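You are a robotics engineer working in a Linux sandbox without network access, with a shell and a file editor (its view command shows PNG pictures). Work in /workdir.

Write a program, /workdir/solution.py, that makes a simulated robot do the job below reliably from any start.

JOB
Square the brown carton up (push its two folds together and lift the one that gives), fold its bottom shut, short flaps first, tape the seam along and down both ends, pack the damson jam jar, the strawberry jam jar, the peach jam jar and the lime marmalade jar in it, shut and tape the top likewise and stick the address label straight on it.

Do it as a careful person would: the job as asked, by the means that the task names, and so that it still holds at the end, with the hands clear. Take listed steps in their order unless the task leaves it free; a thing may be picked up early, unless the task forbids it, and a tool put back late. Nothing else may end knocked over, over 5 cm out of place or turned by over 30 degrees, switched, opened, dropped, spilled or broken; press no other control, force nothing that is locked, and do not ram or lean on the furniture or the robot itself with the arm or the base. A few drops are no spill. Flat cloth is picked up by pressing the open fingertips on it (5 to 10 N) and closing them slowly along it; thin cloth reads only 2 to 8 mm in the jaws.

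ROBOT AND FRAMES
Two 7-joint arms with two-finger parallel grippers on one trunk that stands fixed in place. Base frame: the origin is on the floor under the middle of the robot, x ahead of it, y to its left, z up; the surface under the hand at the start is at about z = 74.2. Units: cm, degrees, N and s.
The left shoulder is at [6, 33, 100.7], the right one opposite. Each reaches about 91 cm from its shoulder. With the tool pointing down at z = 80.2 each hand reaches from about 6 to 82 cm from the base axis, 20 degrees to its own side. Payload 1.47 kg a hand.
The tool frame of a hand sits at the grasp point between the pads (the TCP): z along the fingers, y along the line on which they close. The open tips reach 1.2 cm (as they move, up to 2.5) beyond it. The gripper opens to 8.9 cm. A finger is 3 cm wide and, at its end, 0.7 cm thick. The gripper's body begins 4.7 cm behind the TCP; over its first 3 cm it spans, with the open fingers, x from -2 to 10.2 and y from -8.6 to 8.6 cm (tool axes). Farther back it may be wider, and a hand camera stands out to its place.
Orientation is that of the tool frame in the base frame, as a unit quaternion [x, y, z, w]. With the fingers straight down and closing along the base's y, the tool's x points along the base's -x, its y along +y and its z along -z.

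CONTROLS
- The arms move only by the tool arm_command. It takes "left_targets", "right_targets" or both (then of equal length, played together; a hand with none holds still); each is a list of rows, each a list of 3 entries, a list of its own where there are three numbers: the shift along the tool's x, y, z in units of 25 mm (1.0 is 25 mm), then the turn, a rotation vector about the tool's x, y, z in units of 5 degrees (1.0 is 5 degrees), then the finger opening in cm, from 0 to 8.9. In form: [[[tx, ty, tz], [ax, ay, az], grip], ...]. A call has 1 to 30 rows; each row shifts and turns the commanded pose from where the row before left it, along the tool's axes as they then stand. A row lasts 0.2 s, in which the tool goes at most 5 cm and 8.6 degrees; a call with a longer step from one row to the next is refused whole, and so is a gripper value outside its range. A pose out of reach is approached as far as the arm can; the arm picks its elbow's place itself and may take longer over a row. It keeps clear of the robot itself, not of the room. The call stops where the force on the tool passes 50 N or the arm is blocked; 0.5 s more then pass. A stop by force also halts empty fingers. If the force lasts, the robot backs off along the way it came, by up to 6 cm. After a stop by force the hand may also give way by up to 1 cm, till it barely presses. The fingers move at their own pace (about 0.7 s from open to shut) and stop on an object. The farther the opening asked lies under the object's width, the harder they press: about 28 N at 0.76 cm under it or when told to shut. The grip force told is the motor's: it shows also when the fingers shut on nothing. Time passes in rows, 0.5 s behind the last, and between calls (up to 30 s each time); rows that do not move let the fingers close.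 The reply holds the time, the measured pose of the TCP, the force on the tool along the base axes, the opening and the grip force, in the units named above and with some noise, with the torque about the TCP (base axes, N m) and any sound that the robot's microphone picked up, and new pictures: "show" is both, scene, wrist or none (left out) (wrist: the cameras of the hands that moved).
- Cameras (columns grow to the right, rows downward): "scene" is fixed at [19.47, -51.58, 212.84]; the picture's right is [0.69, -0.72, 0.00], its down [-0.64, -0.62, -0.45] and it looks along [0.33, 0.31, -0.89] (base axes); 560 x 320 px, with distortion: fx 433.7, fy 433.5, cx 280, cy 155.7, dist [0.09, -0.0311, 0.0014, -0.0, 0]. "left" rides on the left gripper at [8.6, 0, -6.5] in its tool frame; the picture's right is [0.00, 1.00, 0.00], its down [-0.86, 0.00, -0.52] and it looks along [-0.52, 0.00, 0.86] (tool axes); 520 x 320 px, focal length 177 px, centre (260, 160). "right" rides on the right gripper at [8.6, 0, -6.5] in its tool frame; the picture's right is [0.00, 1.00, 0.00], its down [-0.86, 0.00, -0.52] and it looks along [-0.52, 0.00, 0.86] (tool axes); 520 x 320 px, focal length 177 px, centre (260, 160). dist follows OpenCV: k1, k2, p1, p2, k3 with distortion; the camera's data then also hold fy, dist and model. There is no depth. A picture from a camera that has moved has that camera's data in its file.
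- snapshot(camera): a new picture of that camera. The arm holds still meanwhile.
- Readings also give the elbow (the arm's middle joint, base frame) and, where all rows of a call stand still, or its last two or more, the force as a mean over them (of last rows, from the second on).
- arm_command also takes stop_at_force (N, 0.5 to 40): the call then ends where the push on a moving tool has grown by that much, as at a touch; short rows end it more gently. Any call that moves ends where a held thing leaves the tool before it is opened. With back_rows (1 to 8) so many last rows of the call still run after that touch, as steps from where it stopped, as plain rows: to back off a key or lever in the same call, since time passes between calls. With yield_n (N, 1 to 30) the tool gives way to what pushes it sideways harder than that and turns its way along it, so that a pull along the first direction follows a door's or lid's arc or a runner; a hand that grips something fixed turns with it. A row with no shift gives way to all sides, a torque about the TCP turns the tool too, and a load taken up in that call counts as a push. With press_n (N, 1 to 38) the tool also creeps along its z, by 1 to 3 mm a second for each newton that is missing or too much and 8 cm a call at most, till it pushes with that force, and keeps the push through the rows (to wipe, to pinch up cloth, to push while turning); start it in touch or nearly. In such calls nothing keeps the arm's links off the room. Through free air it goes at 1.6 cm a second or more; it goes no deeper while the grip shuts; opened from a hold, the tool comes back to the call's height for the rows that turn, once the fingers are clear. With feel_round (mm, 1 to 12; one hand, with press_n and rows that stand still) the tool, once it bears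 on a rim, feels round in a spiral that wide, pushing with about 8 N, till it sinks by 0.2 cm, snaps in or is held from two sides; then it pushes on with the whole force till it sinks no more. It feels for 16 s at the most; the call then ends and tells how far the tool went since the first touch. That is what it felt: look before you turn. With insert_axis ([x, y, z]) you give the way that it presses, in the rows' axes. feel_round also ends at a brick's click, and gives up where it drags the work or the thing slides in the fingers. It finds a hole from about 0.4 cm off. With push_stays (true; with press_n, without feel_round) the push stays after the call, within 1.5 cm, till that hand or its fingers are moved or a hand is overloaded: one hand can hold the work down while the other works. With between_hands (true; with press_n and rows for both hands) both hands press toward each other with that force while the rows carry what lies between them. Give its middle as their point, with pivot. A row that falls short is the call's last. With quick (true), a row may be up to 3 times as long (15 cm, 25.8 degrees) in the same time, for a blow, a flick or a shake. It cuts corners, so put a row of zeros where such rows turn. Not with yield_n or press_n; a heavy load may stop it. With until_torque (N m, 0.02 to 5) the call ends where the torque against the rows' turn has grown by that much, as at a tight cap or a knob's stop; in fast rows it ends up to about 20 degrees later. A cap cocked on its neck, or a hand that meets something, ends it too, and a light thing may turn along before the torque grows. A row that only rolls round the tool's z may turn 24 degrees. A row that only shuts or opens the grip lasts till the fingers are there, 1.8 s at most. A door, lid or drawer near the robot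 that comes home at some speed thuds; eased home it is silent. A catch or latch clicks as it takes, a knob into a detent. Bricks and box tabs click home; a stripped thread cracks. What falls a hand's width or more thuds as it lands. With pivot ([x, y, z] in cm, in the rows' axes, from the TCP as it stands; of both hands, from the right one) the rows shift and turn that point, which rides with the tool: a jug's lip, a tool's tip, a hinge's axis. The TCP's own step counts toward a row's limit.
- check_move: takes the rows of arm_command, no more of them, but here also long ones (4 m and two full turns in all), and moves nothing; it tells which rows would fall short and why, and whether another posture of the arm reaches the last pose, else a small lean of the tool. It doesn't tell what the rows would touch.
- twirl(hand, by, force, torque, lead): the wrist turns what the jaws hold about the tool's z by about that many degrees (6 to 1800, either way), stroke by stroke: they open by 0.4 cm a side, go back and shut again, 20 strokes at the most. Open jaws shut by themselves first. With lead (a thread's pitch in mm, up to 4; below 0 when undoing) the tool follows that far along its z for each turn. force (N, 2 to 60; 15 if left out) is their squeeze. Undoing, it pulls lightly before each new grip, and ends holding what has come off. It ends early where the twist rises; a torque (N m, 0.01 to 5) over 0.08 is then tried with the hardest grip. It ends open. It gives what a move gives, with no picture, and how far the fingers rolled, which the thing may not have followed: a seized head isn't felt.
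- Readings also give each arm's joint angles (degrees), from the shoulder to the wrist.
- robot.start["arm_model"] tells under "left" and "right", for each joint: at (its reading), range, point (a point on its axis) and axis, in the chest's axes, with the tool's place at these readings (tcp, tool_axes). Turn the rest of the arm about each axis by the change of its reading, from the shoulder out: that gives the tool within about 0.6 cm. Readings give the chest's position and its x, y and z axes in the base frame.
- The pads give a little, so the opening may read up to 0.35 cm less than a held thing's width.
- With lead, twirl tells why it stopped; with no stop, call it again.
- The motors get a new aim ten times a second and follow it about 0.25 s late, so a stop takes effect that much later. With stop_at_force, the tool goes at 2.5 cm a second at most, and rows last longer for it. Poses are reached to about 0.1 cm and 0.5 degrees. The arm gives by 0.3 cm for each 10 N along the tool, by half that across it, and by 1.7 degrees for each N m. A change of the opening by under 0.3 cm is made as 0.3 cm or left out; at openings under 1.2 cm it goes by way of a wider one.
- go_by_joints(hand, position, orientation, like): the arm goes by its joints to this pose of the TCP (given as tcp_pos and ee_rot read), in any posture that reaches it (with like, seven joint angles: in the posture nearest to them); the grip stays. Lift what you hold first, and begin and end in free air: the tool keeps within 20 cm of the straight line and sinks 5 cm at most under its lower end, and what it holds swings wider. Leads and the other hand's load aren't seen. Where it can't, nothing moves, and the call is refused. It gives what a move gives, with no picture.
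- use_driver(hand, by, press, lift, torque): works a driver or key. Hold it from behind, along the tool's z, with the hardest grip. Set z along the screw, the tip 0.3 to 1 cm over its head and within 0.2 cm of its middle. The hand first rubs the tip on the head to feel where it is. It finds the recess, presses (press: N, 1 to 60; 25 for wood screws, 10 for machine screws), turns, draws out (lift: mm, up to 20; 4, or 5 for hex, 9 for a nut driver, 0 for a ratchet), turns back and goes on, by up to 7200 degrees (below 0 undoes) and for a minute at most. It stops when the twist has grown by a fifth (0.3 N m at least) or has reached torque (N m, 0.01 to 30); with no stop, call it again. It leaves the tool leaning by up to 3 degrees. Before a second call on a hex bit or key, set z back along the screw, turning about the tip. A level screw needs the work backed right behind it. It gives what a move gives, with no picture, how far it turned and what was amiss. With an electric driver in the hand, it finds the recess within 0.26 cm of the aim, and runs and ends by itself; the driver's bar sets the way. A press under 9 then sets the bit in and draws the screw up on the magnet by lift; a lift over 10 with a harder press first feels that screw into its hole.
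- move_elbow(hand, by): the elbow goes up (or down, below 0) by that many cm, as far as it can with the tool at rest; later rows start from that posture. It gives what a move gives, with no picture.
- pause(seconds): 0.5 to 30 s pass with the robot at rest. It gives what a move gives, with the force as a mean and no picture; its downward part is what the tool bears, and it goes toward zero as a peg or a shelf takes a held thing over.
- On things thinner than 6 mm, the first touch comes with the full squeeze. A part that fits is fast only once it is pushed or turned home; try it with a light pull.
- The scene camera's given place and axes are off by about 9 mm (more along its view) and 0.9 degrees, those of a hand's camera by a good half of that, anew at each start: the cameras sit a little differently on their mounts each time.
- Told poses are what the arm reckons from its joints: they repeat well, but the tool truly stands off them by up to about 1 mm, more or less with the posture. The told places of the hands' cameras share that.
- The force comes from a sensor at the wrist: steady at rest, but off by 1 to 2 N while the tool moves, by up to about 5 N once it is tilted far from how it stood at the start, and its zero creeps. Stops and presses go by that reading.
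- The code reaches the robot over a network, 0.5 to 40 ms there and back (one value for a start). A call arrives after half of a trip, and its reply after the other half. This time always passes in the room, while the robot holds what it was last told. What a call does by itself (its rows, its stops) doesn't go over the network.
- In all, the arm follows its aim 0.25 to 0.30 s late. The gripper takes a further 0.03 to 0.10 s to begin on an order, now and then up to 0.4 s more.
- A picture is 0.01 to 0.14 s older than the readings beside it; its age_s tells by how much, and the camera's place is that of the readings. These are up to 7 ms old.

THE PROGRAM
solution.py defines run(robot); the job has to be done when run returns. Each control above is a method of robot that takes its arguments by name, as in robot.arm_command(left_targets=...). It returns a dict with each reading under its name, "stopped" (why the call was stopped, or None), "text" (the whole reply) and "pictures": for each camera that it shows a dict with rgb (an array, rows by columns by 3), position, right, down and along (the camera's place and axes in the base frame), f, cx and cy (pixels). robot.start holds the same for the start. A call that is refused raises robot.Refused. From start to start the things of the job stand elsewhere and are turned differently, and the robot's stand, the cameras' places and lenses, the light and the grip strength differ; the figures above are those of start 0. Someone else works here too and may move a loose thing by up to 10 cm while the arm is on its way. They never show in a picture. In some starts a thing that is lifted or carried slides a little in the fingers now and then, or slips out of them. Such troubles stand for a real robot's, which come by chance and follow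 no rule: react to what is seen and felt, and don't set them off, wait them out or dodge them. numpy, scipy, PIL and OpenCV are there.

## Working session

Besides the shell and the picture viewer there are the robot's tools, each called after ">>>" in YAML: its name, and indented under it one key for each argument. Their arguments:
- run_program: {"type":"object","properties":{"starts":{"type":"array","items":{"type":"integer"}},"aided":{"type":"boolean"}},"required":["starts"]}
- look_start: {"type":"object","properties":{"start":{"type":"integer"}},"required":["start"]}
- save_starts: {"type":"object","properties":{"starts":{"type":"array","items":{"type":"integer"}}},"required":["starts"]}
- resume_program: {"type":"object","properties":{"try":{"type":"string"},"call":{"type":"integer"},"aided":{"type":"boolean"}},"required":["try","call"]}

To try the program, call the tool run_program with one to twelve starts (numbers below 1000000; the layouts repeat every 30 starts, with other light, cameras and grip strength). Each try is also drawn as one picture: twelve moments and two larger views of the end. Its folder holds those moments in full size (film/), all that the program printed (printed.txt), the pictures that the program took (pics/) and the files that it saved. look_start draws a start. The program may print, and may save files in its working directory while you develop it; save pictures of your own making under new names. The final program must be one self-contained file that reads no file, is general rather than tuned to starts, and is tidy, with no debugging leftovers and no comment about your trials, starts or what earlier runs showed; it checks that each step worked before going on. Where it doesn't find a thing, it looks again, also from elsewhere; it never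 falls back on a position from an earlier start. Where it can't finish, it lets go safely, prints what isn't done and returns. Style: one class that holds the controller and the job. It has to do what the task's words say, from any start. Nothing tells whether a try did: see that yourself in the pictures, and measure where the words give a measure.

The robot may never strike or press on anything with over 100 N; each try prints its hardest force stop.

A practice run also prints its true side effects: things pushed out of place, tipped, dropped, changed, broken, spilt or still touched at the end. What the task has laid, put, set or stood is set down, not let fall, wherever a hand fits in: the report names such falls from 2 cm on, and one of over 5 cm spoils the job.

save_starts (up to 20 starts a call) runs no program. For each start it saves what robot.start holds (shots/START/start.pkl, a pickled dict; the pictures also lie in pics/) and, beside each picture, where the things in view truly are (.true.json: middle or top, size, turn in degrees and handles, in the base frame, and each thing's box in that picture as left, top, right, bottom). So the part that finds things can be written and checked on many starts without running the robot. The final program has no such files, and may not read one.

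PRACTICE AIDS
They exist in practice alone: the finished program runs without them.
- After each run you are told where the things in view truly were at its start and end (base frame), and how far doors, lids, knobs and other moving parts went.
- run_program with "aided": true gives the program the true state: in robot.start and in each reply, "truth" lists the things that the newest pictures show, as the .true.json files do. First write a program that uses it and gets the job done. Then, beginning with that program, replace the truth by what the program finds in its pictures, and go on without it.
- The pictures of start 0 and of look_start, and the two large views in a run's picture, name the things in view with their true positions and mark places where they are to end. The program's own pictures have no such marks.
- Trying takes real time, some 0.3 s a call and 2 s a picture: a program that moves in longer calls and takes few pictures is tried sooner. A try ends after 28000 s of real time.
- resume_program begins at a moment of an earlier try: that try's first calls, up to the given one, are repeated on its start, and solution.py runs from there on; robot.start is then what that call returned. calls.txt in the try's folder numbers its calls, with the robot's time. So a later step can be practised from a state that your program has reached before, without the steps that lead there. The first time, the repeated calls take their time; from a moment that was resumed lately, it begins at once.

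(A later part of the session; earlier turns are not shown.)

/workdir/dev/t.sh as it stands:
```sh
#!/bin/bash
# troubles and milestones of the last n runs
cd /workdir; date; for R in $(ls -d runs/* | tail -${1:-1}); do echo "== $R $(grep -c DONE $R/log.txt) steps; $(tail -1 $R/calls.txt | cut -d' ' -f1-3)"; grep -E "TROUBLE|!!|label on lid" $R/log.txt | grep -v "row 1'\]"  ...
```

>>> run_program:
  starts: [262,270,271,272,273,274,275,276,277,278,279,280]
  aided: true

```text
start 262: the program ran to its end; ended at 1103 s after 599 calls; force stops 0; side effects: none; picture: runs/093_start262/film.png
truly, at the start (base frame, cm): damson jam jar middle [60.3, 21.1, 77.1], turned 140.0 degrees; brown carton inside top [67.1, -17.1, 81.5], turned -107.0 degrees; strawberry jam jar middle [60.4, 8.1, 77.1], turned -168.0 degrees; peach jam jar middle [70.6, 21.1, 77.1], turned -137.0 degrees; lime marmalade jar middle [68.1, 4.4, 77.1], turned 112.0 degrees; address label middle [81.0, 8.0, 81.5], turned -90.0 degrees; brown carton back bottom flap middle [59.1, -29.3, 75.3], turned to 0.0 degrees (shut 90.0, open 0.0); brown carton right bottom flap middle [58.6, -32.2, 74.6], turned to -0.0 degrees (shut 90.0, open 0.0); brown carton front bottom flap middle [63.1, -15.9, 74.4], turned to 0.0 degrees (shut 90.0, open 0.0); brown carton left bottom flap middle [64.4, -13.1, 75.0], turned to 0.0 degrees (shut 90.0, open 0.0); brown carton back wall middle [66.8, -31.6, 75.3], turned to 178.0 degrees (shut 90.0, open 0.0); brown carton right wall middle [66.0, -34.5, 74.6], turned to 2.0 degrees (shut 90.0, open 0.0); brown carton left wall middle [71.8, -15.3, 75.0], turned to 2.0 degrees (shut 90.0, open 0.0)
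truly, at the end (base frame, cm): brown carton middle [67.9, -14.7, 78.9], turned -41.0 degrees; address label middle [63.2, -19.9, 83.7], turned -131.0 degrees; brown carton back top flap middle [60.9, -22.9, 83.5], turned to 90.0 degrees (shut 90.0, open 0.0); brown carton back wall middle [58.6, -25.6, 78.9], turned to 91.1 degrees (shut 90.0, open 0.0); brown carton left top flap middle [58.3, -15.7, 83.1], turned to 89.7 degrees (shut 90.0, open 0.0); brown carton right top flap middle [68.2, -24.6, 83.1], turned to 89.7 degrees (shut 90.0, open 0.0); brown carton front top flap middle [65.5, -17.4, 83.5], turned to 90.0 degrees (shut 90.0, open 0.0); brown carton left wall middle [55.6, -13.4, 78.9], turned to 88.9 degrees (shut 90.0, open 0.0); brown carton right wall middle [70.9, -26.9, 78.9], turned to 88.9 degrees (shut 90.0, open 0.0)
truly, parts that move: brown carton back bottom flap turns from 90 (shut) to 0 (open) degrees: 0 at the start, -0.8 to 90.3 on the way, 90 at the end; brown carton right bottom flap turns from 90 (shut) to 0 (open) degrees: -0 at the start, -0 to 108.2 on the way, 89.7 at the end; brown carton front bottom flap turns from 90 (shut) to 0 (open) degrees: 0 at the start, -0.4 to 90.3 on the way, 90 at the end; brown carton left bottom flap turns from 90 (shut) to 0 (open) degrees: 0 at the start, 0 to 100.8 on the way, 89.7 at the end; brown carton back wall turns from 90 (shut) to 0 (open) degrees: 178 at the start, 45 to 178 on the way, 91.1 at the end; brown carton right wall turns from 90 (shut) to 0 (open) degrees: 2 at the start, 2 to 135 on the way, 88.9 at the end; brown carton left wall turns from 90 (shut) to 0 (open) degrees: 2 at the start, 2 to 135 on the way, 88.9 at the end; brown carton left top flap turns from 90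 (shut) to 0 (open) degrees: 0 at the start, -3.7 to 90 on the way, 89.7 at the end

start 270: the program ran to its end; ended at 1114 s after 609 calls; force stops 0; side effects: none; picture: runs/093_start270/film.png
truly, at the start (base frame, cm): brown carton middle [60.0, -11.0, 74.4], turned -90.0 degrees; damson jam jar middle [53.1, 16.0, 77.1], turned -117.0 degrees; brown carton inside top [56.0, -11.0, 81.5], turned -90.0 degrees; strawberry jam jar middle [47.0, 5.7, 77.2], turned 133.0 degrees; peach jam jar middle [49.5, 25.4, 77.1], turned 138.0 degrees; lime marmalade jar middle [63.3, 19.9, 77.1], turned 174.0 degrees; address label middle [71.0, 13.0, 81.5], turned -90.0 degrees; brown carton left bottom flap middle [52.3, -8.0, 75.0], turned to 0.0 degrees (shut 90.0, open 0.0); brown carton front bottom flap middle [51.9, -11.0, 74.4], turned to 0.0 degrees (shut 90.0, open 0.0); brown carton back bottom flap middle [51.9, -25.0, 75.3], turned to 0.0 degrees (shut 90.0, open 0.0); brown carton left wall middle [60.0, -8.0, 75.0], turned to 2.0 degrees (shut 90.0, open 0.0); brown carton right bottom flap middle [52.3, -28.0, 74.6], turned to -0.0 degrees (shut 90.0, open 0.0); brown carton back wall middle [60.0, -25.0, 75.3], turned to 178.0 degrees (shut 90.0, open 0.0); brown carton right wall middle [60.0, -28.0, 74.6], turned to 2.0 degrees (shut 90.0, open 0.0); brown carton left top flap middle [67.7, -8.0, 75.0], turned to 0.0 degrees (shut 90.0, open 0.0); label feeder middle [73.6, 13.0, 77.7], turned -90.0 degrees
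truly, at the end (base frame, cm): brown carton middle [65.3, -11.8, 78.9], turned -38.0 degrees; address label middle [60.5, -17.4, 83.7], turned -128.0 degrees; brown carton back top flap middle [58.9, -20.5, 83.5], turned to 90.0 degrees (shut 90.0, open 0.0); brown carton back wall middle [56.7, -23.3, 78.9], turned to 91.3 degrees (shut 90.0, open 0.0); brown carton left top flap middle [55.8, -13.4, 83.1], turned to 89.7 degrees (shut 90.0, open 0.0); brown carton right top flap middle [66.2, -21.7, 83.1], turned to 89.7 degrees (shut 90.0, open 0.0); brown carton front top flap middle [63.1, -14.6, 83.5], turned to 90.0 degrees (shut 90.0, open 0.0); brown carton left wall middle [52.9, -11.3, 78.9], turned to 88.7 degrees (shut 90.0, open 0.0); brown carton right wall middle [69.0, -23.8, 78.9], turned to 88.7 degrees (shut 90.0, open 0.0); red tape gun middle [63.6, -48.6, 76.9], turned 4.0 degrees
truly, parts that move: brown carton left bottom flap turns from 90 (shut) to 0 (open) degrees: 0 at the start, 0 to 101.4 on the way, 89.7 at the end; brown carton front bottom flap turns from 90 (shut) to 0 (open) degrees: 0 at the start, 0 to 90.3 on the way, 90 at the end; brown carton back bottom flap turns from 90 (shut) to 0 (open) degrees: 0 at the start, 0 to 90.3 on the way, 90 at the end; brown carton left wall turns from 90 (shut) to 0 (open) degrees: 2 at the start, 2 to 134.8 on the way, 88.7 at the end; brown carton right bottom flap turns from 90 (shut) to 0 (open) degrees: -0 at the start, -0 to 106.3 on the way, 89.7 at the end; brown carton back wall turns from 90 (shut) to 0 (open) degrees: 178 at the start, 45.2 to 178 on the way, 91.3 at the end; brown carton right wall turns from 90 (shut) to 0 (open) degrees: 2 at the start, 2 to 134.8 on the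 way, 88.7 at the end; brown carton left top flap turns from 90 (shut) to 0 (open) degrees: 0 at the start, -2.8 to 90 on the way, 89.7 at the end

start 271: the program ran to its end; ended at 1043 s after 569 calls; force stops 0; side effects: none; picture: runs/093_start271/film.png
truly, at the start (base frame, cm): brown carton middle [55.0, -16.0, 74.4], turned -90.0 degrees; damson jam jar middle [42.0, 15.0, 77.1], turned 100.0 degrees; brown carton inside top [51.0, -16.0, 81.5], turned -90.0 degrees; strawberry jam jar middle [50.8, 21.0, 77.1], turned 45.0 degrees; peach jam jar middle [43.5, 6.2, 77.1], turned -52.0 degrees; lime marmalade jar middle [57.2, 4.9, 77.1], turned -112.0 degrees; address label middle [66.0, 8.0, 81.5], turned -90.0 degrees; brown carton back bottom flap middle [46.9, -30.0, 75.3], turned to 0.0 degrees (shut 90.0, open 0.0); brown carton front bottom flap middle [46.9, -16.0, 74.4], turned to 0.0 degrees (shut 90.0, open 0.0); brown carton left bottom flap middle [47.3, -13.0, 75.0], turned to 0.0 degrees (shut 90.0, open 0.0); brown carton back wall middle [55.0, -30.0, 75.3], turned to 178.0 degrees (shut 90.0, open 0.0); brown carton left wall middle [55.0, -13.0, 75.0], turned to 2.0 degrees (shut 90.0, open 0.0); brown carton left top flap middle [62.7, -13.0, 75.0], turned to 0.0 degrees (shut 90.0, open 0.0); brown carton back top flap middle [63.1, -30.0, 75.3], turned to 0.0 degrees (shut 90.0, open 0.0); brown carton front top flap middle [63.1, -16.0, 74.4], turned to 0.0 degrees (shut 90.0, open 0.0); label feeder middle [68.6, 8.0, 77.7], turned -90.0 degrees
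truly, at the end (base frame, cm): brown carton middle [64.3, -10.8, 78.9], turned -37.0 degrees; address label middle [59.6, -16.3, 83.7], turned -129.0 degrees; brown carton back top flap middle [57.8, -19.4, 83.5], turned to 90.0 degrees (shut 90.0, open 0.0); brown carton back wall middle [55.7, -22.3, 78.9], turned to 90.5 degrees (shut 90.0, open 0.0); brown carton left top flap middle [54.7, -12.5, 83.1], turned to 89.7 degrees (shut 90.0, open 0.0); brown carton front top flap middle [62.1, -13.6, 83.5], turned to 90.0 degrees (shut 90.0, open 0.0); red tape gun middle [58.7, -53.3, 76.9], turned 5.0 degrees; brown carton left wall middle [51.8, -10.4, 78.9], turned to 89.5 degrees (shut 90.0, open 0.0)
truly, parts that move: brown carton back bottom flap turns from 90 (shut) to 0 (open) degrees: 0 at the start, 0 to 90.3 on the way, 90 at the end; brown carton front bottom flap turns from 90 (shut) to 0 (open) degrees: 0 at the start, 0 to 90.3 on the way, 90 at the end; brown carton left bottom flap turns from 90 (shut) to 0 (open) degrees: 0 at the start, 0 to 101.1 on the way, 89.7 at the end; brown carton back wall turns from 90 (shut) to 0 (open) degrees: 178 at the start, 45 to 178 on the way, 90.5 at the end; brown carton left wall turns from 90 (shut) to 0 (open) degrees: 2 at the start, 2 to 135 on the way, 89.5 at the end; brown carton left top flap turns from 90 (shut) to 0 (open) degrees: 0 at the start, -2.8 to 90.4 on the way, 89.7 at the end; brown carton back top flap turns from 90 (shut) to 0 (open) degrees: 0 at the start, -61.8 to 90.3 on the way, 90 at the end; brown carton front top flap turns from 90 (shut) to 0 (open) degrees: 0 at the start, -62.6 to 90.3 on the way, 90 at the end

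start 272: the program ran to its end; ended at 1132 s after 604 calls; force stops 0; side effects: none; picture: runs/093_start272/film.png
truly, at the start (base frame, cm): damson jam jar middle [56.5, 10.7, 77.1], turned 14.0 degrees; brown carton inside top [64.8, -12.7, 81.5], turned -97.0 degrees; strawberry jam jar middle [57.6, 2.0, 77.1], turned -173.0 degrees; peach jam jar middle [63.5, 21.4, 77.1], turned 78.0 degrees; lime marmalade jar middle [64.8, 1.8, 77.1], turned 9.0 degrees; address label middle [76.0, 8.0, 81.5], turned -90.0 degrees; brown carton back bottom flap middle [59.1, -26.2, 75.3], turned to 0.0 degrees (shut 90.0, open 0.0); brown carton front bottom flap middle [60.7, -12.3, 74.4], turned to 0.0 degrees (shut 90.0, open 0.0); brown carton left bottom flap middle [61.4, -9.3, 75.0], turned to 0.0 degrees (shut 90.0, open 0.0); brown carton back wall middle [67.1, -27.1, 75.3], turned to 178.0 degrees (shut 90.0, open 0.0); brown carton left wall middle [69.1, -10.2, 75.0], turned to 2.0 degrees (shut 90.0, open 0.0)
truly, at the end (base frame, cm): brown carton middle [65.5, -14.1, 78.9], turned -40.0 degrees; address label middle [60.8, -19.6, 83.7], turned -130.0 degrees; brown carton back top flap middle [58.8, -22.5, 83.5], turned to 90.0 degrees (shut 90.0, open 0.0); brown carton back wall middle [56.5, -25.2, 78.9], turned to 91.2 degrees (shut 90.0, open 0.0); brown carton left top flap middle [56.0, -15.3, 83.1], turned to 89.7 degrees (shut 90.0, open 0.0); brown carton right top flap middle [66.0, -24.0, 83.1], turned to 89.7 degrees (shut 90.0, open 0.0); brown carton front top flap middle [63.2, -16.8, 83.5], turned to 90.0 degrees (shut 90.0, open 0.0); brown carton left wall middle [53.2, -13.1, 78.9], turned to 88.8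 degrees (shut 90.0, open 0.0)
truly, parts that move: brown carton back bottom flap turns from 90 (shut) to 0 (open) degrees: 0 at the start, -0.1 to 90.3 on the way, 90 at the end; brown carton front bottom flap turns from 90 (shut) to 0 (open) degrees: 0 at the start, -0.8 to 90.3 on the way, 90 at the end; brown carton left bottom flap turns from 90 (shut) to 0 (open) degrees: 0 at the start, 0 to 103 on the way, 89.7 at the end; brown carton back wall turns from 90 (shut) to 0 (open) degrees: 178 at the start, 45 to 178 on the way, 91.2 at the end; brown carton left wall turns from 90 (shut) to 0 (open) degrees: 2 at the start, 2 to 135 on the way, 88.8 at the end; brown carton back top flap turns from 90 (shut) to 0 (open) degrees: 0 at the start, -61.2 to 90.3 on the way, 90 at the end; brown carton left top flap turns from 90 (shut) to 0 (open) degrees: 0 at the start, -3.3 to 90.3 on the way, 89.7 at the end; brown carton front top flap turns from 90 (shut) to 0 (open) degrees: 0 at the start, -62.8 to 90.3 on the way, 90 at the end

start 273: the program ran to its end; ended at 1102 s after 582 calls; force stops 0; side effects: none; picture: runs/093_start273/film.png
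truly, at the start (base frame, cm): brown carton middle [65.1, -14.5, 74.4], turned -72.0 degrees; damson jam jar middle [44.9, 10.2, 77.1], turned -85.0 degrees; brown carton inside top [61.3, -15.7, 81.5], turned -72.0 degrees; strawberry jam jar middle [56.1, 5.8, 77.1], turned 152.0 degrees; peach jam jar middle [57.3, 18.6, 77.1], turned 33.0 degrees; lime marmalade jar middle [47.4, 21.1, 77.1], turned 178.0 degrees; address label middle [68.4, 7.0, 81.5], turned -92.0 degrees; brown carton left bottom flap middle [56.8, -14.0, 75.0], turned to 0.0 degrees (shut 90.0, open 0.0); brown carton front bottom flap middle [57.4, -17.0, 74.4], turned to 0.0 degrees (shut 90.0, open 0.0); brown carton back bottom flap middle [61.6, -30.3, 75.3], turned to 0.0 degrees (shut 90.0, open 0.0); brown carton left wall middle [64.2, -11.7, 75.0], turned to 2.0 degrees (shut 90.0, open 0.0); brown carton back wall middle [69.3, -27.9, 75.3], turned to 178.0 degrees (shut 90.0, open 0.0); brown carton left top flap middle [71.6, -9.3, 75.0], turned to 0.0 degrees (shut 90.0, open 0.0); brown carton front top flap middle [72.9, -12.1, 74.4], turned to 0.0 degrees (shut 90.0, open 0.0); brown carton back top flap middle [77.1, -25.4, 75.3], turned to 0.0 degrees (shut 90.0, open 0.0); label feeder middle [71.0, 7.0, 77.7], turned -92.0 degrees
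truly, at the end (base frame, cm): brown carton middle [65.2, -14.2, 78.9], turned -40.0 degrees; address label middle [60.2, -19.7, 83.7], turned -131.0 degrees; brown carton back top flap middle [58.4, -22.6, 83.5], turned to 90.0 degrees (shut 90.0, open 0.0); brown carton back wall middle [56.1, -25.3, 78.9], turned to 91.3 degrees (shut 90.0, open 0.0); brown carton left top flap middle [55.7, -15.4, 83.1], turned to 89.7 degrees (shut 90.0, open 0.0); brown carton right top flap middle [65.7, -24.1, 83.1], turned to 89.7 degrees (shut 90.0, open 0.0); brown carton front top flap middle [62.9, -16.9, 83.5], turned to 90.0 degrees (shut 90.0, open 0.0); brown carton left wall middle [52.9, -13.2, 78.9], turned to 88.7 degrees (shut 90.0, open 0.0)
truly, parts that move: brown carton left bottom flap turns from 90 (shut) to 0 (open) degrees: 0 at the start, 0 to 102.5 on the way, 89.7 at the end; brown carton front bottom flap turns from 90 (shut) to 0 (open) degrees: 0 at the start, -0.1 to 90.3 on the way, 90 at the end; brown carton back bottom flap turns from 90 (shut) to 0 (open) degrees: 0 at the start, -1.1 to 90.3 on the way, 90 at the end; brown carton left wall turns from 90 (shut) to 0 (open) degrees: 2 at the start, 2 to 135 on the way, 88.7 at the end; brown carton back wall turns from 90 (shut) to 0 (open) degrees: 178 at the start, 45 to 178 on the way, 91.3 at the end; brown carton left top flap turns from 90 (shut) to 0 (open) degrees: 0 at the start, -2.5 to 90 on the way, 89.7 at the end; brown carton front top flap turns from 90 (shut) to 0 (open) degrees: 0 at the start, -62.7 to 90.3 on the way, 90 at the end; brown carton back top flap turns from 90 (shut) to 0 (open) degrees: 0 at the start, -60.2 to 90.3 on the way, 90 at the end

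start 274: the program ran to its end; ended at 1110 s after 599 calls; force stops 0; side effects: none; picture: runs/093_start274/film.png
truly, at the start (base frame, cm): brown carton middle [65.1, -14.0, 74.4], turned -75.0 degrees; damson jam jar middle [53.7, 23.4, 77.1], turned 154.0 degrees; brown carton inside top [61.3, -15.1, 81.5], turned -75.0 degrees; strawberry jam jar middle [52.5, 13.9, 77.1], turned -89.0 degrees; peach jam jar middle [61.1, 10.5, 77.1], turned 37.0 degrees; lime marmalade jar middle [66.8, 24.0, 77.1], turned 21.0 degrees; address label middle [71.0, 13.0, 81.5], turned -90.0 degrees; brown carton left bottom flap middle [56.8, -13.1, 75.0], turned to 0.0 degrees (shut 90.0, open 0.0); brown carton front bottom flap middle [57.2, -16.1, 74.4], turned to 0.0 degrees (shut 90.0, open 0.0); brown carton left wall middle [64.3, -11.1, 75.0], turned to 2.0 degrees (shut 90.0, open 0.0); brown carton back bottom flap middle [60.9, -29.6, 75.3], turned to 0.0 degrees (shut 90.0, open 0.0); brown carton back wall middle [68.7, -27.5, 75.3], turned to 178.0 degrees (shut 90.0, open 0.0); brown carton left top flap middle [71.8, -9.1, 75.0], turned to 0.0 degrees (shut 90.0, open 0.0); brown carton front top flap middle [72.9, -11.9, 74.4], turned to 0.0 degrees (shut 90.0, open 0.0)
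truly, at the end (base frame, cm): brown carton middle [65.7, -13.7, 78.9], turned -39.0 degrees; address label middle [61.1, -19.1, 83.7], turned -129.0 degrees; brown carton back top flap middle [59.0, -22.1, 83.5], turned to 90.0 degrees (shut 90.0, open 0.0); brown carton back wall middle [56.8, -24.9, 78.9], turned to 90.4 degrees (shut 90.0, open 0.0); brown carton left top flap middle [56.1, -15.1, 83.1], turned to 89.7 degrees (shut 90.0, open 0.0); brown carton right top flap middle [66.4, -23.4, 83.1], turned to 89.7 degrees (shut 90.0, open 0.0); brown carton front top flap middle [63.5, -16.4, 83.5], turned to 90.0 degrees (shut 90.0, open 0.0); brown carton left wall middle [53.3, -12.9, 78.9], turned to 89.6 degrees (shut 90.0, open 0.0)
truly, parts that move: brown carton left bottom flap turns from 90 (shut) to 0 (open) degrees: 0 at the start, 0 to 102.6 on the way, 89.7 at the end; brown carton front bottom flap turns from 90 (shut) to 0 (open) degrees: 0 at the start, -0.3 to 90.3 on the way, 90 at the end; brown carton left wall turns from 90 (shut) to 0 (open) degrees: 2 at the start, 2 to 135 on the way, 89.6 at the end; brown carton back bottom flap turns from 90 (shut) to 0 (open) degrees: 0 at the start, 0 to 90.4 on the way, 90 at the end; brown carton back wall turns from 90 (shut) to 0 (open) degrees: 178 at the start, 45 to 178 on the way, 90.4 at the end; brown carton left top flap turns from 90 (shut) to 0 (open) degrees: 0 at the start, -1.5 to 90 on the way, 89.7 at the end; brown carton front top flap turns from 90 (shut) to 0 (open) degrees: 0 at the start, -62.6 to 90.3 on the way, 90 at the end; brown carton back top flap turns from 90 (shut) to 0 (open) degrees: 0 at the start, -60.4 to 90.3 on the way, 90 at the end

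start 275: the program ran to its end; ended at 1070 s after 572 calls; force stops 0; side effects: none; picture: runs/093_start275/film.png
truly, at the start (base frame, cm): brown carton middle [53.8, -22.1, 74.4], turned -109.0 degrees; damson jam jar middle [48.6, 3.6, 77.1], turned 7.0 degrees; brown carton inside top [50.1, -20.8, 81.5], turned -109.0 degrees; strawberry jam jar middle [41.1, -1.0, 77.1], turned 173.0 degrees; peach jam jar middle [56.1, 2.2, 77.1], turned 96.0 degrees; lime marmalade jar middle [47.7, 16.9, 77.1], turned 26.0 degrees; address label middle [66.0, 3.0, 81.5], turned -90.0 degrees; brown carton front bottom flap middle [46.2, -19.5, 74.4], turned to 0.0 degrees (shut 90.0, open 0.0); brown carton left bottom flap middle [47.5, -16.8, 75.0], turned to 0.0 degrees (shut 90.0, open 0.0); brown carton back bottom flap middle [41.6, -32.7, 75.3], turned to 0.0 degrees (shut 90.0, open 0.0); brown carton left wall middle [54.8, -19.3, 75.0], turned to 2.0 degrees (shut 90.0, open 0.0); brown carton back wall middle [49.3, -35.4, 75.3], turned to 178.0 degrees (shut 90.0, open 0.0); brown carton left top flap middle [62.2, -21.8, 75.0], turned to 0.0 degrees (shut 90.0, open 0.0); brown carton front top flap middle [61.5, -24.8, 74.4], turned to 0.0 degrees (shut 90.0, open 0.0); brown carton back top flap middle [56.9, -38.0, 75.3], turned to 0.0 degrees (shut 90.0, open 0.0); label feeder middle [68.6, 3.0, 77.7], turned -90.0 degrees
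truly, at the end (base frame, cm): brown carton middle [64.3, -17.1, 78.9], turned -43.0 degrees; address label middle [59.4, -22.2, 83.7], turned -132.0 degrees; brown carton back top flap middle [57.3, -25.3, 83.5], turned to 90.0 degrees (shut 90.0, open 0.0); brown carton left top flap middle [54.8, -18.0, 83.1], turned to 89.7 degrees (shut 90.0, open 0.0); brown carton right top flap middle [64.4, -27.1, 83.1], turned to 89.7 degrees (shut 90.0, open 0.0); brown carton back wall middle [54.9, -27.9, 78.9], turned to 91.5 degrees (shut 90.0, open 0.0); brown carton front top flap middle [61.9, -19.8, 83.5], turned to 90.1 degrees (shut 90.0, open 0.0); brown carton left wall middle [52.1, -15.6, 78.9], turned to 88.5 degrees (shut 90.0, open 0.0)
truly, parts that move: brown carton front bottom flap turns from 90 (shut) to 0 (open) degrees: 0 at the start, -0.3 to 90.3 on the way, 90 at the end; brown carton left bottom flap turns from 90 (shut) to 0 (open) degrees: 0 at the start, 0 to 104 on the way, 89.7 at the end; brown carton back bottom flap turns from 90 (shut) to 0 (open) degrees: 0 at the start, 0 to 90.3 on the way, 90 at the end; brown carton left wall turns from 90 (shut) to 0 (open) degrees: 2 at the start, 2 to 135 on the way, 88.5 at the end; brown carton back wall turns from 90 (shut) to 0 (open) degrees: 178 at the start, 45 to 178 on the way, 91.5 at the end; brown carton left top flap turns from 90 (shut) to 0 (open) degrees: 0 at the start, -4.3 to 90 on the way, 89.7 at the end; brown carton front top flap turns from 90 (shut) to 0 (open) degrees: 0 at the start, -62.5 to 90.3 on the way, 90.1 at the end; brown carton back top flap turns from 90 (shut) to 0 (open) degrees: 0 at the start, -61.2 to 90.3 on the way, 90 at the end

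start 276: the program ran to its end; ended at 1084 s after 597 calls; force stops 0; side effects: none; picture: runs/093_start276/film.png
truly, at the start (base frame, cm): damson jam jar middle [49.4, 29.7, 77.1], turned -132.0 degrees; brown carton inside top [56.0, -6.0, 81.5], turned -90.0 degrees; strawberry jam jar middle [58.9, 31.1, 77.1], turned -117.0 degrees; peach jam jar middle [49.3, 10.7, 77.2], turned 39.0 degrees; lime marmalade jar middle [59.0, 13.5, 77.1], turned -90.0 degrees; address label middle [71.0, 18.0, 81.5], turned -90.0 degrees; brown carton left bottom flap middle [52.3, -3.0, 75.0], turned to 0.0 degrees (shut 90.0, open 0.0); brown carton front bottom flap middle [51.9, -6.0, 74.4], turned to 0.0 degrees (shut 90.0, open 0.0); brown carton back bottom flap middle [51.9, -20.0, 75.3], turned to 0.0 degrees (shut 90.0, open 0.0); brown carton left wall middle [60.0, -3.0, 75.0], turned to 2.0 degrees (shut 90.0, open 0.0); brown carton back wall middle [60.0, -20.0, 75.3], turned to 178.0 degrees (shut 90.0, open 0.0); brown carton left top flap middle [67.7, -3.0, 75.0], turned to 0.0 degrees (shut 90.0, open 0.0); brown carton front top flap middle [68.1, -6.0, 74.4], turned to 0.0 degrees (shut 90.0, open 0.0); brown carton back top flap middle [68.1, -20.0, 75.3], turned to 0.0 degrees (shut 90.0, open 0.0); label feeder middle [73.6, 18.0, 77.7], turned -90.0 degrees
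truly, at the end (base frame, cm): brown carton middle [65.5, -11.5, 78.9], turned -37.0 degrees; address label middle [60.9, -16.9, 83.7], turned -128.0 degrees; brown carton back top flap middle [59.2, -20.2, 83.5], turned to 90.0 degrees (shut 90.0, open 0.0); brown carton back wall middle [57.0, -23.1, 78.9], turned to 91.1 degrees (shut 90.0, open 0.0); brown carton left top flap middle [56.0, -13.2, 83.1], turned to 89.7 degrees (shut 90.0, open 0.0); brown carton right top flap middle [66.5, -21.3, 83.1], turned to 89.7 degrees (shut 90.0, open 0.0); brown carton front top flap middle [63.3, -14.3, 83.5], turned to 90.0 degrees (shut 90.0, open 0.0); red tape gun middle [64.2, -43.2, 76.9], turned 4.0 degrees; brown carton left wall middle [53.1, -11.1, 78.9], turned to 88.9 degrees (shut 90.0, open 0.0)
truly, parts that move: brown carton left bottom flap turns from 90 (shut) to 0 (open) degrees: 0 at the start, 0 to 103.9 on the way, 89.7 at the end; brown carton front bottom flap turns from 90 (shut) to 0 (open) degrees: 0 at the start, -0.2 to 90.3 on the way, 90 at the end; brown carton back bottom flap turns from 90 (shut) to 0 (open) degrees: 0 at the start, -0.6 to 90.3 on the way, 90 at the end; brown carton left wall turns from 90 (shut) to 0 (open) degrees: 2 at the start, 2 to 135 on the way, 88.9 at the end; brown carton back wall turns from 90 (shut) to 0 (open) degrees: 178 at the start, 45 to 178 on the way, 91.1 at the end; brown carton left top flap turns from 90 (shut) to 0 (open) degrees: 0 at the start, -0.7 to 90 on the way, 89.7 at the end; brown carton front top flap turns from 90 (shut) to 0 (open) degrees: 0 at the start, -62.5 to 90.3 on the way, 90 at the end; brown carton back top flap turns from 90 (shut) to 0 (open) degrees: 0 at the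 start, -61.4 to 90.3 on the way, 90 at the end

start 277: the program ran to its end; ended at 1104 s after 602 calls; force stops 0; side effects: none; picture: runs/093_start277/film.png
truly, at the start (base frame, cm): damson jam jar middle [64.0, 18.1, 77.1], turned -179.0 degrees; brown carton inside top [66.9, -14.3, 81.5], turned -107.0 degrees; strawberry jam jar middle [57.2, 6.8, 77.1], turned 48.0 degrees; peach jam jar middle [67.0, 11.0, 77.1], turned 84.0 degrees; lime marmalade jar middle [67.4, 3.1, 77.1], turned 130.0 degrees; address label middle [76.0, 8.0, 81.5], turned -90.0 degrees; brown carton back bottom flap middle [58.8, -26.4, 75.3], turned to 0.0 degrees (shut 90.0, open 0.0); brown carton front bottom flap middle [62.9, -13.1, 74.4], turned to 0.0 degrees (shut 90.0, open 0.0); brown carton left bottom flap middle [64.2, -10.3, 75.0], turned to 0.0 degrees (shut 90.0, open 0.0); brown carton back wall middle [66.6, -28.8, 75.3], turned to 178.0 degrees (shut 90.0, open 0.0); brown carton left wall middle [71.6, -12.6, 75.0], turned to 2.0 degrees (shut 90.0, open 0.0)
truly, at the end (base frame, cm): brown carton middle [65.1, -15.1, 78.9], turned -42.0 degrees; address label middle [59.9, -20.4, 83.7], turned -132.0 degrees; brown carton back top flap middle [58.0, -23.3, 83.5], turned to 90.0 degrees (shut 90.0, open 0.0); brown carton back wall middle [55.7, -26.0, 78.9], turned to 91.3 degrees (shut 90.0, open 0.0); brown carton left top flap middle [55.5, -16.1, 83.1], turned to 89.7 degrees (shut 90.0, open 0.0); brown carton right top flap middle [65.2, -25.0, 83.1], turned to 89.7 degrees (shut 90.0, open 0.0); brown carton front top flap middle [62.7, -17.8, 83.5], turned to 90.0 degrees (shut 90.0, open 0.0); brown carton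 left wall middle [52.8, -13.7, 78.9], turned to 88.7 degrees (shut 90.0, open 0.0); brown carton right wall middle [67.9, -27.4, 78.9], turned to 88.7 degrees (shut 90.0, open 0.0)
truly, parts that move: brown carton back bottom flap turns from 90 (shut) to 0 (open) degrees: 0 at the start, 0 to 90.3 on the way, 90 at the end; brown carton front bottom flap turns from 90 (shut) to 0 (open) degrees: 0 at the start, -0.3 to 90.3 on the way, 90 at the end; brown carton left bottom flap turns from 90 (shut) to 0 (open) degrees: 0 at the start, 0 to 101.1 on the way, 89.7 at the end; brown carton back wall turns from 90 (shut) to 0 (open) degrees: 178 at the start, 45 to 178 on the way, 91.3 at the end; brown carton left wall turns from 90 (shut) to 0 (open) degrees: 2 at the start, 2 to 135 on the way, 88.7 at the end; brown carton back top flap turns from 90 (shut) to 0 (open) degrees: 0 at the start, -61.3 to 90.3 on the way, 90 at the end; brown carton left top flap turns from 90 (shut) to 0 (open) degrees: 0 at the start, -2.7 to 90 on the way, 89.7 at the end; brown carton front top flap turns from 90 (shut) to 0 (open) degrees: 0 at the start, -62.9 to 90.3 on the way, 90 at the end

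start 278: the program ran to its end; ended at 1096 s after 596 calls; force stops 0; side effects: none; picture: runs/093_start278/film.png
truly, at the start (base frame, cm): brown carton middle [59.7, -20.6, 74.4], turned -71.0 degrees; damson jam jar middle [48.3, 15.8, 77.1], turned 20.0 degrees; brown carton inside top [55.9, -21.9, 81.5], turned -71.0 degrees; strawberry jam jar middle [52.7, 3.6, 77.1], turned 143.0 degrees; peach jam jar middle [73.2, 13.3, 77.1], turned -105.0 degrees; lime marmalade jar middle [58.5, 16.5, 77.1], turned 144.0 degrees; address label middle [69.2, 2.4, 81.5], turned -89.0 degrees; brown carton left bottom flap middle [51.4, -20.3, 75.0], turned to 0.0 degrees (shut 90.0, open 0.0); brown carton front bottom flap middle [52.0, -23.2, 74.4], turned to 0.0 degrees (shut 90.0, open 0.0); brown carton left wall middle [58.7, -17.7, 75.0], turned to 2.0 degrees (shut 90.0, open 0.0); brown carton back bottom flap middle [56.5, -36.5, 75.3], turned to 0.0 degrees (shut 90.0, open 0.0); brown carton left top flap middle [66.0, -15.2, 75.0], turned to 0.0 degrees (shut 90.0, open 0.0); brown carton back wall middle [64.2, -33.8, 75.3], turned to 178.0 degrees (shut 90.0, open 0.0); brown carton front top flap middle [67.4, -17.9, 74.4], turned to 0.0 degrees (shut 90.0, open 0.0); brown carton back top flap middle [71.9, -31.2, 75.3], turned to 0.0 degrees (shut 90.0, open 0.0)
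truly, at the end (base frame, cm): brown carton middle [66.1, -15.4, 78.9], turned -40.0 degrees; address label middle [61.3, -20.8, 83.7], turned -130.0 degrees; brown carton back top flap middle [59.5, -23.9, 83.5], turned to 90.0 degrees (shut 90.0, open 0.0); brown carton left top flap middle [56.6, -16.7, 83.1], turned to 89.7 degrees (shut 90.0, open 0.0); brown carton back wall middle [57.2, -26.6, 78.9], turned to 91.5 degrees (shut 90.0, open 0.0); brown carton right top flap middle [66.7, -25.3, 83.1], turned to 89.7 degrees (shut 90.0, open 0.0); brown carton front top flap middle [63.8, -18.1, 83.5], turned to 90.0 degrees (shut 90.0, open 0.0); brown carton left wall middle [53.8, -14.4, 78.9], turned to 88.5 degrees (shut 90.0, open 0.0)
truly, parts that move: brown carton left bottom flap turns from 90 (shut) to 0 (open) degrees: 0 at the start, 0 to 100.8 on the way, 89.7 at the end; brown carton front bottom flap turns from 90 (shut) to 0 (open) degrees: 0 at the start, -0.4 to 90.3 on the way, 90 at the end; brown carton left wall turns from 90 (shut) to 0 (open) degrees: 2 at the start, 2 to 135 on the way, 88.5 at the end; brown carton back bottom flap turns from 90 (shut) to 0 (open) degrees: 0 at the start, 0 to 90.3 on the way, 90 at the end; brown carton left top flap turns from 90 (shut) to 0 (open) degrees: 0 at the start, -2.8 to 90 on the way, 89.7 at the end; brown carton back wall turns from 90 (shut) to 0 (open) degrees: 178 at the start, 45 to 178 on the way, 91.5 at the end; brown carton front top flap turns from 90 (shut) to 0 (open) degrees: 0 at the start, -62.9 to 90.3 on the way, 90 at the end; brown carton back top flap turns from 90 (shut) to 0 (open) degrees: 0 at the start, -60.9 to 90.3 on the way, 90 at the end

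start 279: the program ran to its end; ended at 1067 s after 573 calls; force stops 0; side effects: none; picture: runs/093_start279/film.png
truly, at the start (base frame, cm): brown carton middle [65.7, -24.8, 74.4], turned -92.0 degrees; damson jam jar middle [48.5, 8.6, 77.1], turned -107.0 degrees; brown carton inside top [61.7, -24.7, 81.5], turned -92.0 degrees; strawberry jam jar middle [53.1, -3.3, 77.1], turned 172.0 degrees; peach jam jar middle [57.6, 11.0, 77.1], turned 164.0 degrees; lime marmalade jar middle [62.4, 0.1, 77.1], turned -134.0 degrees; address label middle [71.0, -2.0, 81.5], turned -90.0 degrees; brown carton left bottom flap middle [58.0, -21.6, 75.0], turned to 0.0 degrees (shut 90.0, open 0.0); brown carton front bottom flap middle [57.6, -24.6, 74.4], turned to 0.0 degrees (shut 90.0, open 0.0); brown carton back bottom flap middle [57.1, -38.6, 75.3], turned to 0.0 degrees (shut 90.0, open 0.0); brown carton left wall middle [65.8, -21.8, 75.0], turned to 2.0 degrees (shut 90.0, open 0.0); label feeder middle [73.6, -2.0, 77.7], turned -90.0 degrees; brown carton back wall middle [65.3, -38.8, 75.3], turned to 178.0 degrees (shut 90.0, open 0.0)
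truly, at the end (base frame, cm): brown carton middle [66.5, -20.3, 78.9], turned -47.0 degrees; address label middle [61.1, -25.1, 83.7], turned -137.0 degrees; brown carton back top flap middle [58.7, -27.9, 83.5], turned to 89.9 degrees (shut 90.0, open 0.0); brown carton left top flap middle [56.8, -20.4, 83.1], turned to 89.7 degrees (shut 90.0, open 0.0); brown carton back wall middle [56.1, -30.3, 78.9], turned to 91.2 degrees (shut 90.0, open 0.0); brown carton front top flap middle [63.9, -22.8, 83.5], turned to 89.9 degrees (shut 90.0, open 0.0); brown carton left wall middle [54.4, -17.9, 78.9], turned to 88.8 degrees (shut 90.0, open 0.0); brown carton right wall middle [68.2, -32.8, 78.9], turned to 88.8 degrees (shut 90.0, open 0.0)
truly, parts that move: brown carton left bottom flap turns from 90 (shut) to 0 (open) degrees: 0 at the start, 0 to 100.6 on the way, 89.7 at the end; brown carton front bottom flap turns from 90 (shut) to 0 (open) degrees: 0 at the start, 0 to 90.3 on the way, 90 at the end; brown carton back bottom flap turns from 90 (shut) to 0 (open) degrees: 0 at the start, 0 to 90.3 on the way, 90 at the end; brown carton left wall turns from 90 (shut) to 0 (open) degrees: 2 at the start, 2 to 135 on the way, 88.8 at the end; brown carton back wall turns from 90 (shut) to 0 (open) degrees: 178 at the start, 45 to 178 on the way, 91.2 at the end; brown carton left top flap turns from 90 (shut) to 0 (open) degrees: 0 at the start, -2.8 to 90 on the way, 89.7 at the end; brown carton front top flap turns from 90 (shut) to 0 (open) degrees: 0 at the start, -63 to 90.3 on the way, 89.9 at the end; brown carton back top flap turns from 90 (shut) to 0 (open) degrees: 0 at the start, -61 to 90.3 on the way, 89.9 at the end

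start 280: the program ran to its end; ended at 1183 s after 637 calls; force stops 0; side effects: none; picture: runs/093_start280/film.png
truly, at the start (base frame, cm): damson jam jar middle [54.2, 20.0, 77.1], turned -176.0 degrees; brown carton inside top [62.5, -4.3, 81.5], turned -79.0 degrees; strawberry jam jar middle [63.7, 22.5, 77.1], turned 74.0 degrees; peach jam jar middle [63.7, 14.3, 77.1], turned -64.0 degrees; lime marmalade jar middle [71.6, 29.2, 77.1], turned -92.0 degrees; address label middle [74.9, 17.6, 81.5], turned -87.0 degrees; brown carton left bottom flap middle [58.3, -2.0, 75.0], turned to 0.0 degrees (shut 90.0, open 0.0); brown carton front bottom flap middle [58.4, -5.1, 74.4], turned to 0.0 degrees (shut 90.0, open 0.0); brown carton back bottom flap middle [61.0, -18.8, 75.3], turned to 0.0 degrees (shut 90.0, open 0.0); brown carton left wall middle [65.9, -0.6, 75.0], turned to 2.0 degrees (shut 90.0, open 0.0); brown carton back wall middle [69.0, -17.3, 75.3], turned to 178.0 degrees (shut 90.0, open 0.0); brown carton left top flap middle [73.5, 0.8, 75.0], turned to 0.0 degrees (shut 90.0, open 0.0); brown carton front top flap middle [74.4, -2.1, 74.4], turned to 0.0 degrees (shut 90.0, open 0.0); brown carton back top flap middle [77.0, -15.8, 75.3], turned to 0.0 degrees (shut 90.0, open 0.0)
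truly, at the end (base frame, cm): brown carton middle [65.2, -11.2, 78.9], turned -37.0 degrees; address label middle [60.7, -17.0, 83.7], turned -126.0 degrees; brown carton back top flap middle [58.8, -19.9, 83.5], turned to 90.0 degrees (shut 90.0, open 0.0); brown carton back wall middle [56.7, -22.8, 78.9], turned to 90.7 degrees (shut 90.0, open 0.0); brown carton left top flap middle [55.7, -13.0, 83.1], turned to 89.7 degrees (shut 90.0, open 0.0); brown carton right top flap middle [66.2, -21.0, 83.1], turned to 89.7 degrees (shut 90.0, open 0.0); brown carton front top flap middle [63.0, -14.0, 83.5], turned to 90.0 degrees (shut 90.0, open 0.0); brown carton left wall middle [52.8, -10.9, 78.9], turned to 89.3 degrees (shut 90.0, open 0.0)
truly, parts that move: brown carton left bottom flap turns from 90 (shut) to 0 (open) degrees: 0 at the start, 0 to 100.9 on the way, 89.7 at the end; brown carton front bottom flap turns from 90 (shut) to 0 (open) degrees: 0 at the start, 0 to 90.3 on the way, 90 at the end; brown carton back bottom flap turns from 90 (shut) to 0 (open) degrees: 0 at the start, -0.2 to 90.3 on the way, 90 at the end; brown carton left wall turns from 90 (shut) to 0 (open) degrees: 2 at the start, 2 to 135 on the way, 89.3 at the end; brown carton back wall turns from 90 (shut) to 0 (open) degrees: 178 at the start, 45 to 178 on the way, 90.7 at the end; brown carton left top flap turns from 90 (shut) to 0 (open) degrees: 0 at the start, -2.6 to 90 on the way, 89.7 at the end; brown carton front top flap turns from 90 (shut) to 0 (open) degrees: 0 at the start, -62.5 to 90.3 on the way, 90 at the end; brown carton back top flap turns from 90 (shut) to 0 (open) degrees: 0 at the start, -61.4 to 90.3 on the way, 90 at the end
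```

```bash
cd /workdir; dev/t.sh 12 150 5
```

```text
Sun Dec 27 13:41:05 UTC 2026
== runs/093_start262 13 steps; 599 1102.5 s
594 label on lid [-0.09  0.17] 0.4
== runs/093_start270 13 steps; 609 1114.2 s
386 TROUBLE the fingers missed the lime marmalade jar
604 label on lid [-0.4  -0.21] 1.91
== runs/093_start271 13 steps; 569 1043.1 s
564 label on lid [-0.52 -0.07] -2.02
== runs/093_start272 13 steps; 604 1132.0 s
  !! 161  ['left hand : row 14 (row 14: the arm is stretched; short by 1.6 cm and 0.0 degrees)'] [[16, 77, 76, 24, 146, -48, -150], [-18, -13, 23, 123
599 label on lid [-0.13 -0.12] -0.57
== runs/093_start273 13 steps; 582 1102.0 s
577 label on lid [-0.32 -0.19] -0.95
== runs/093_start274 13 steps; 599 1110.5 s
594 label on lid [-0.15  0.  ] -0.17
== runs/093_start275 13 steps; 572 1070.5 s
  !! 162  ['left hand : row 14 (row 14: the arm is stretched; short by 0.9 cm and 0.0 degrees)'] [[15, 79, 84, 25, 138, -48, -149], [-16, -15, 21, 125
567 label on lid [-0.2   0.12] 0.2
== runs/093_start276 13 steps; 594 1083.6 s
  !! 512 go_by_joints the robot refused a move (it found no way there; nothing moved)
592 label on lid [-0.49  0.06] -1.63
  (+2 alike)
== runs/093_start277 13 steps; 599 1104.1 s
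  !! 519 go_by_joints the robot refused a move (it found no way there; nothing moved)
597 label on lid [-0.43 -0.16] 0.51
  (+2 alike)
== runs/093_start278 13 steps; 596 1096.3 s
591 label on lid [-0.35  0.01] -0.43
== runs/093_start279 13 steps; 570 1067.3 s
  !! 448 stopped in row 3 (left hand): the held thing left the tool [] [[38, 39, 19, 93, 80, -9, -81], [-10, -10, 17, 132, 54, 17, 91]]
  !! 490 go_by_joints the robot refused a move (it found no way there; nothing moved)
568 label on lid [-0.27 -0.01] 0.05
  (+2 alike)
== runs/093_start280 13 steps; 636 1182.7 s
  !! 253 go_by_joints the robot refused a move (it found no way there; nothing moved)
369 TROUBLE the fingers missed the peach jam jar
632 label on lid [-0.06 -0.2 ] 0.19
```

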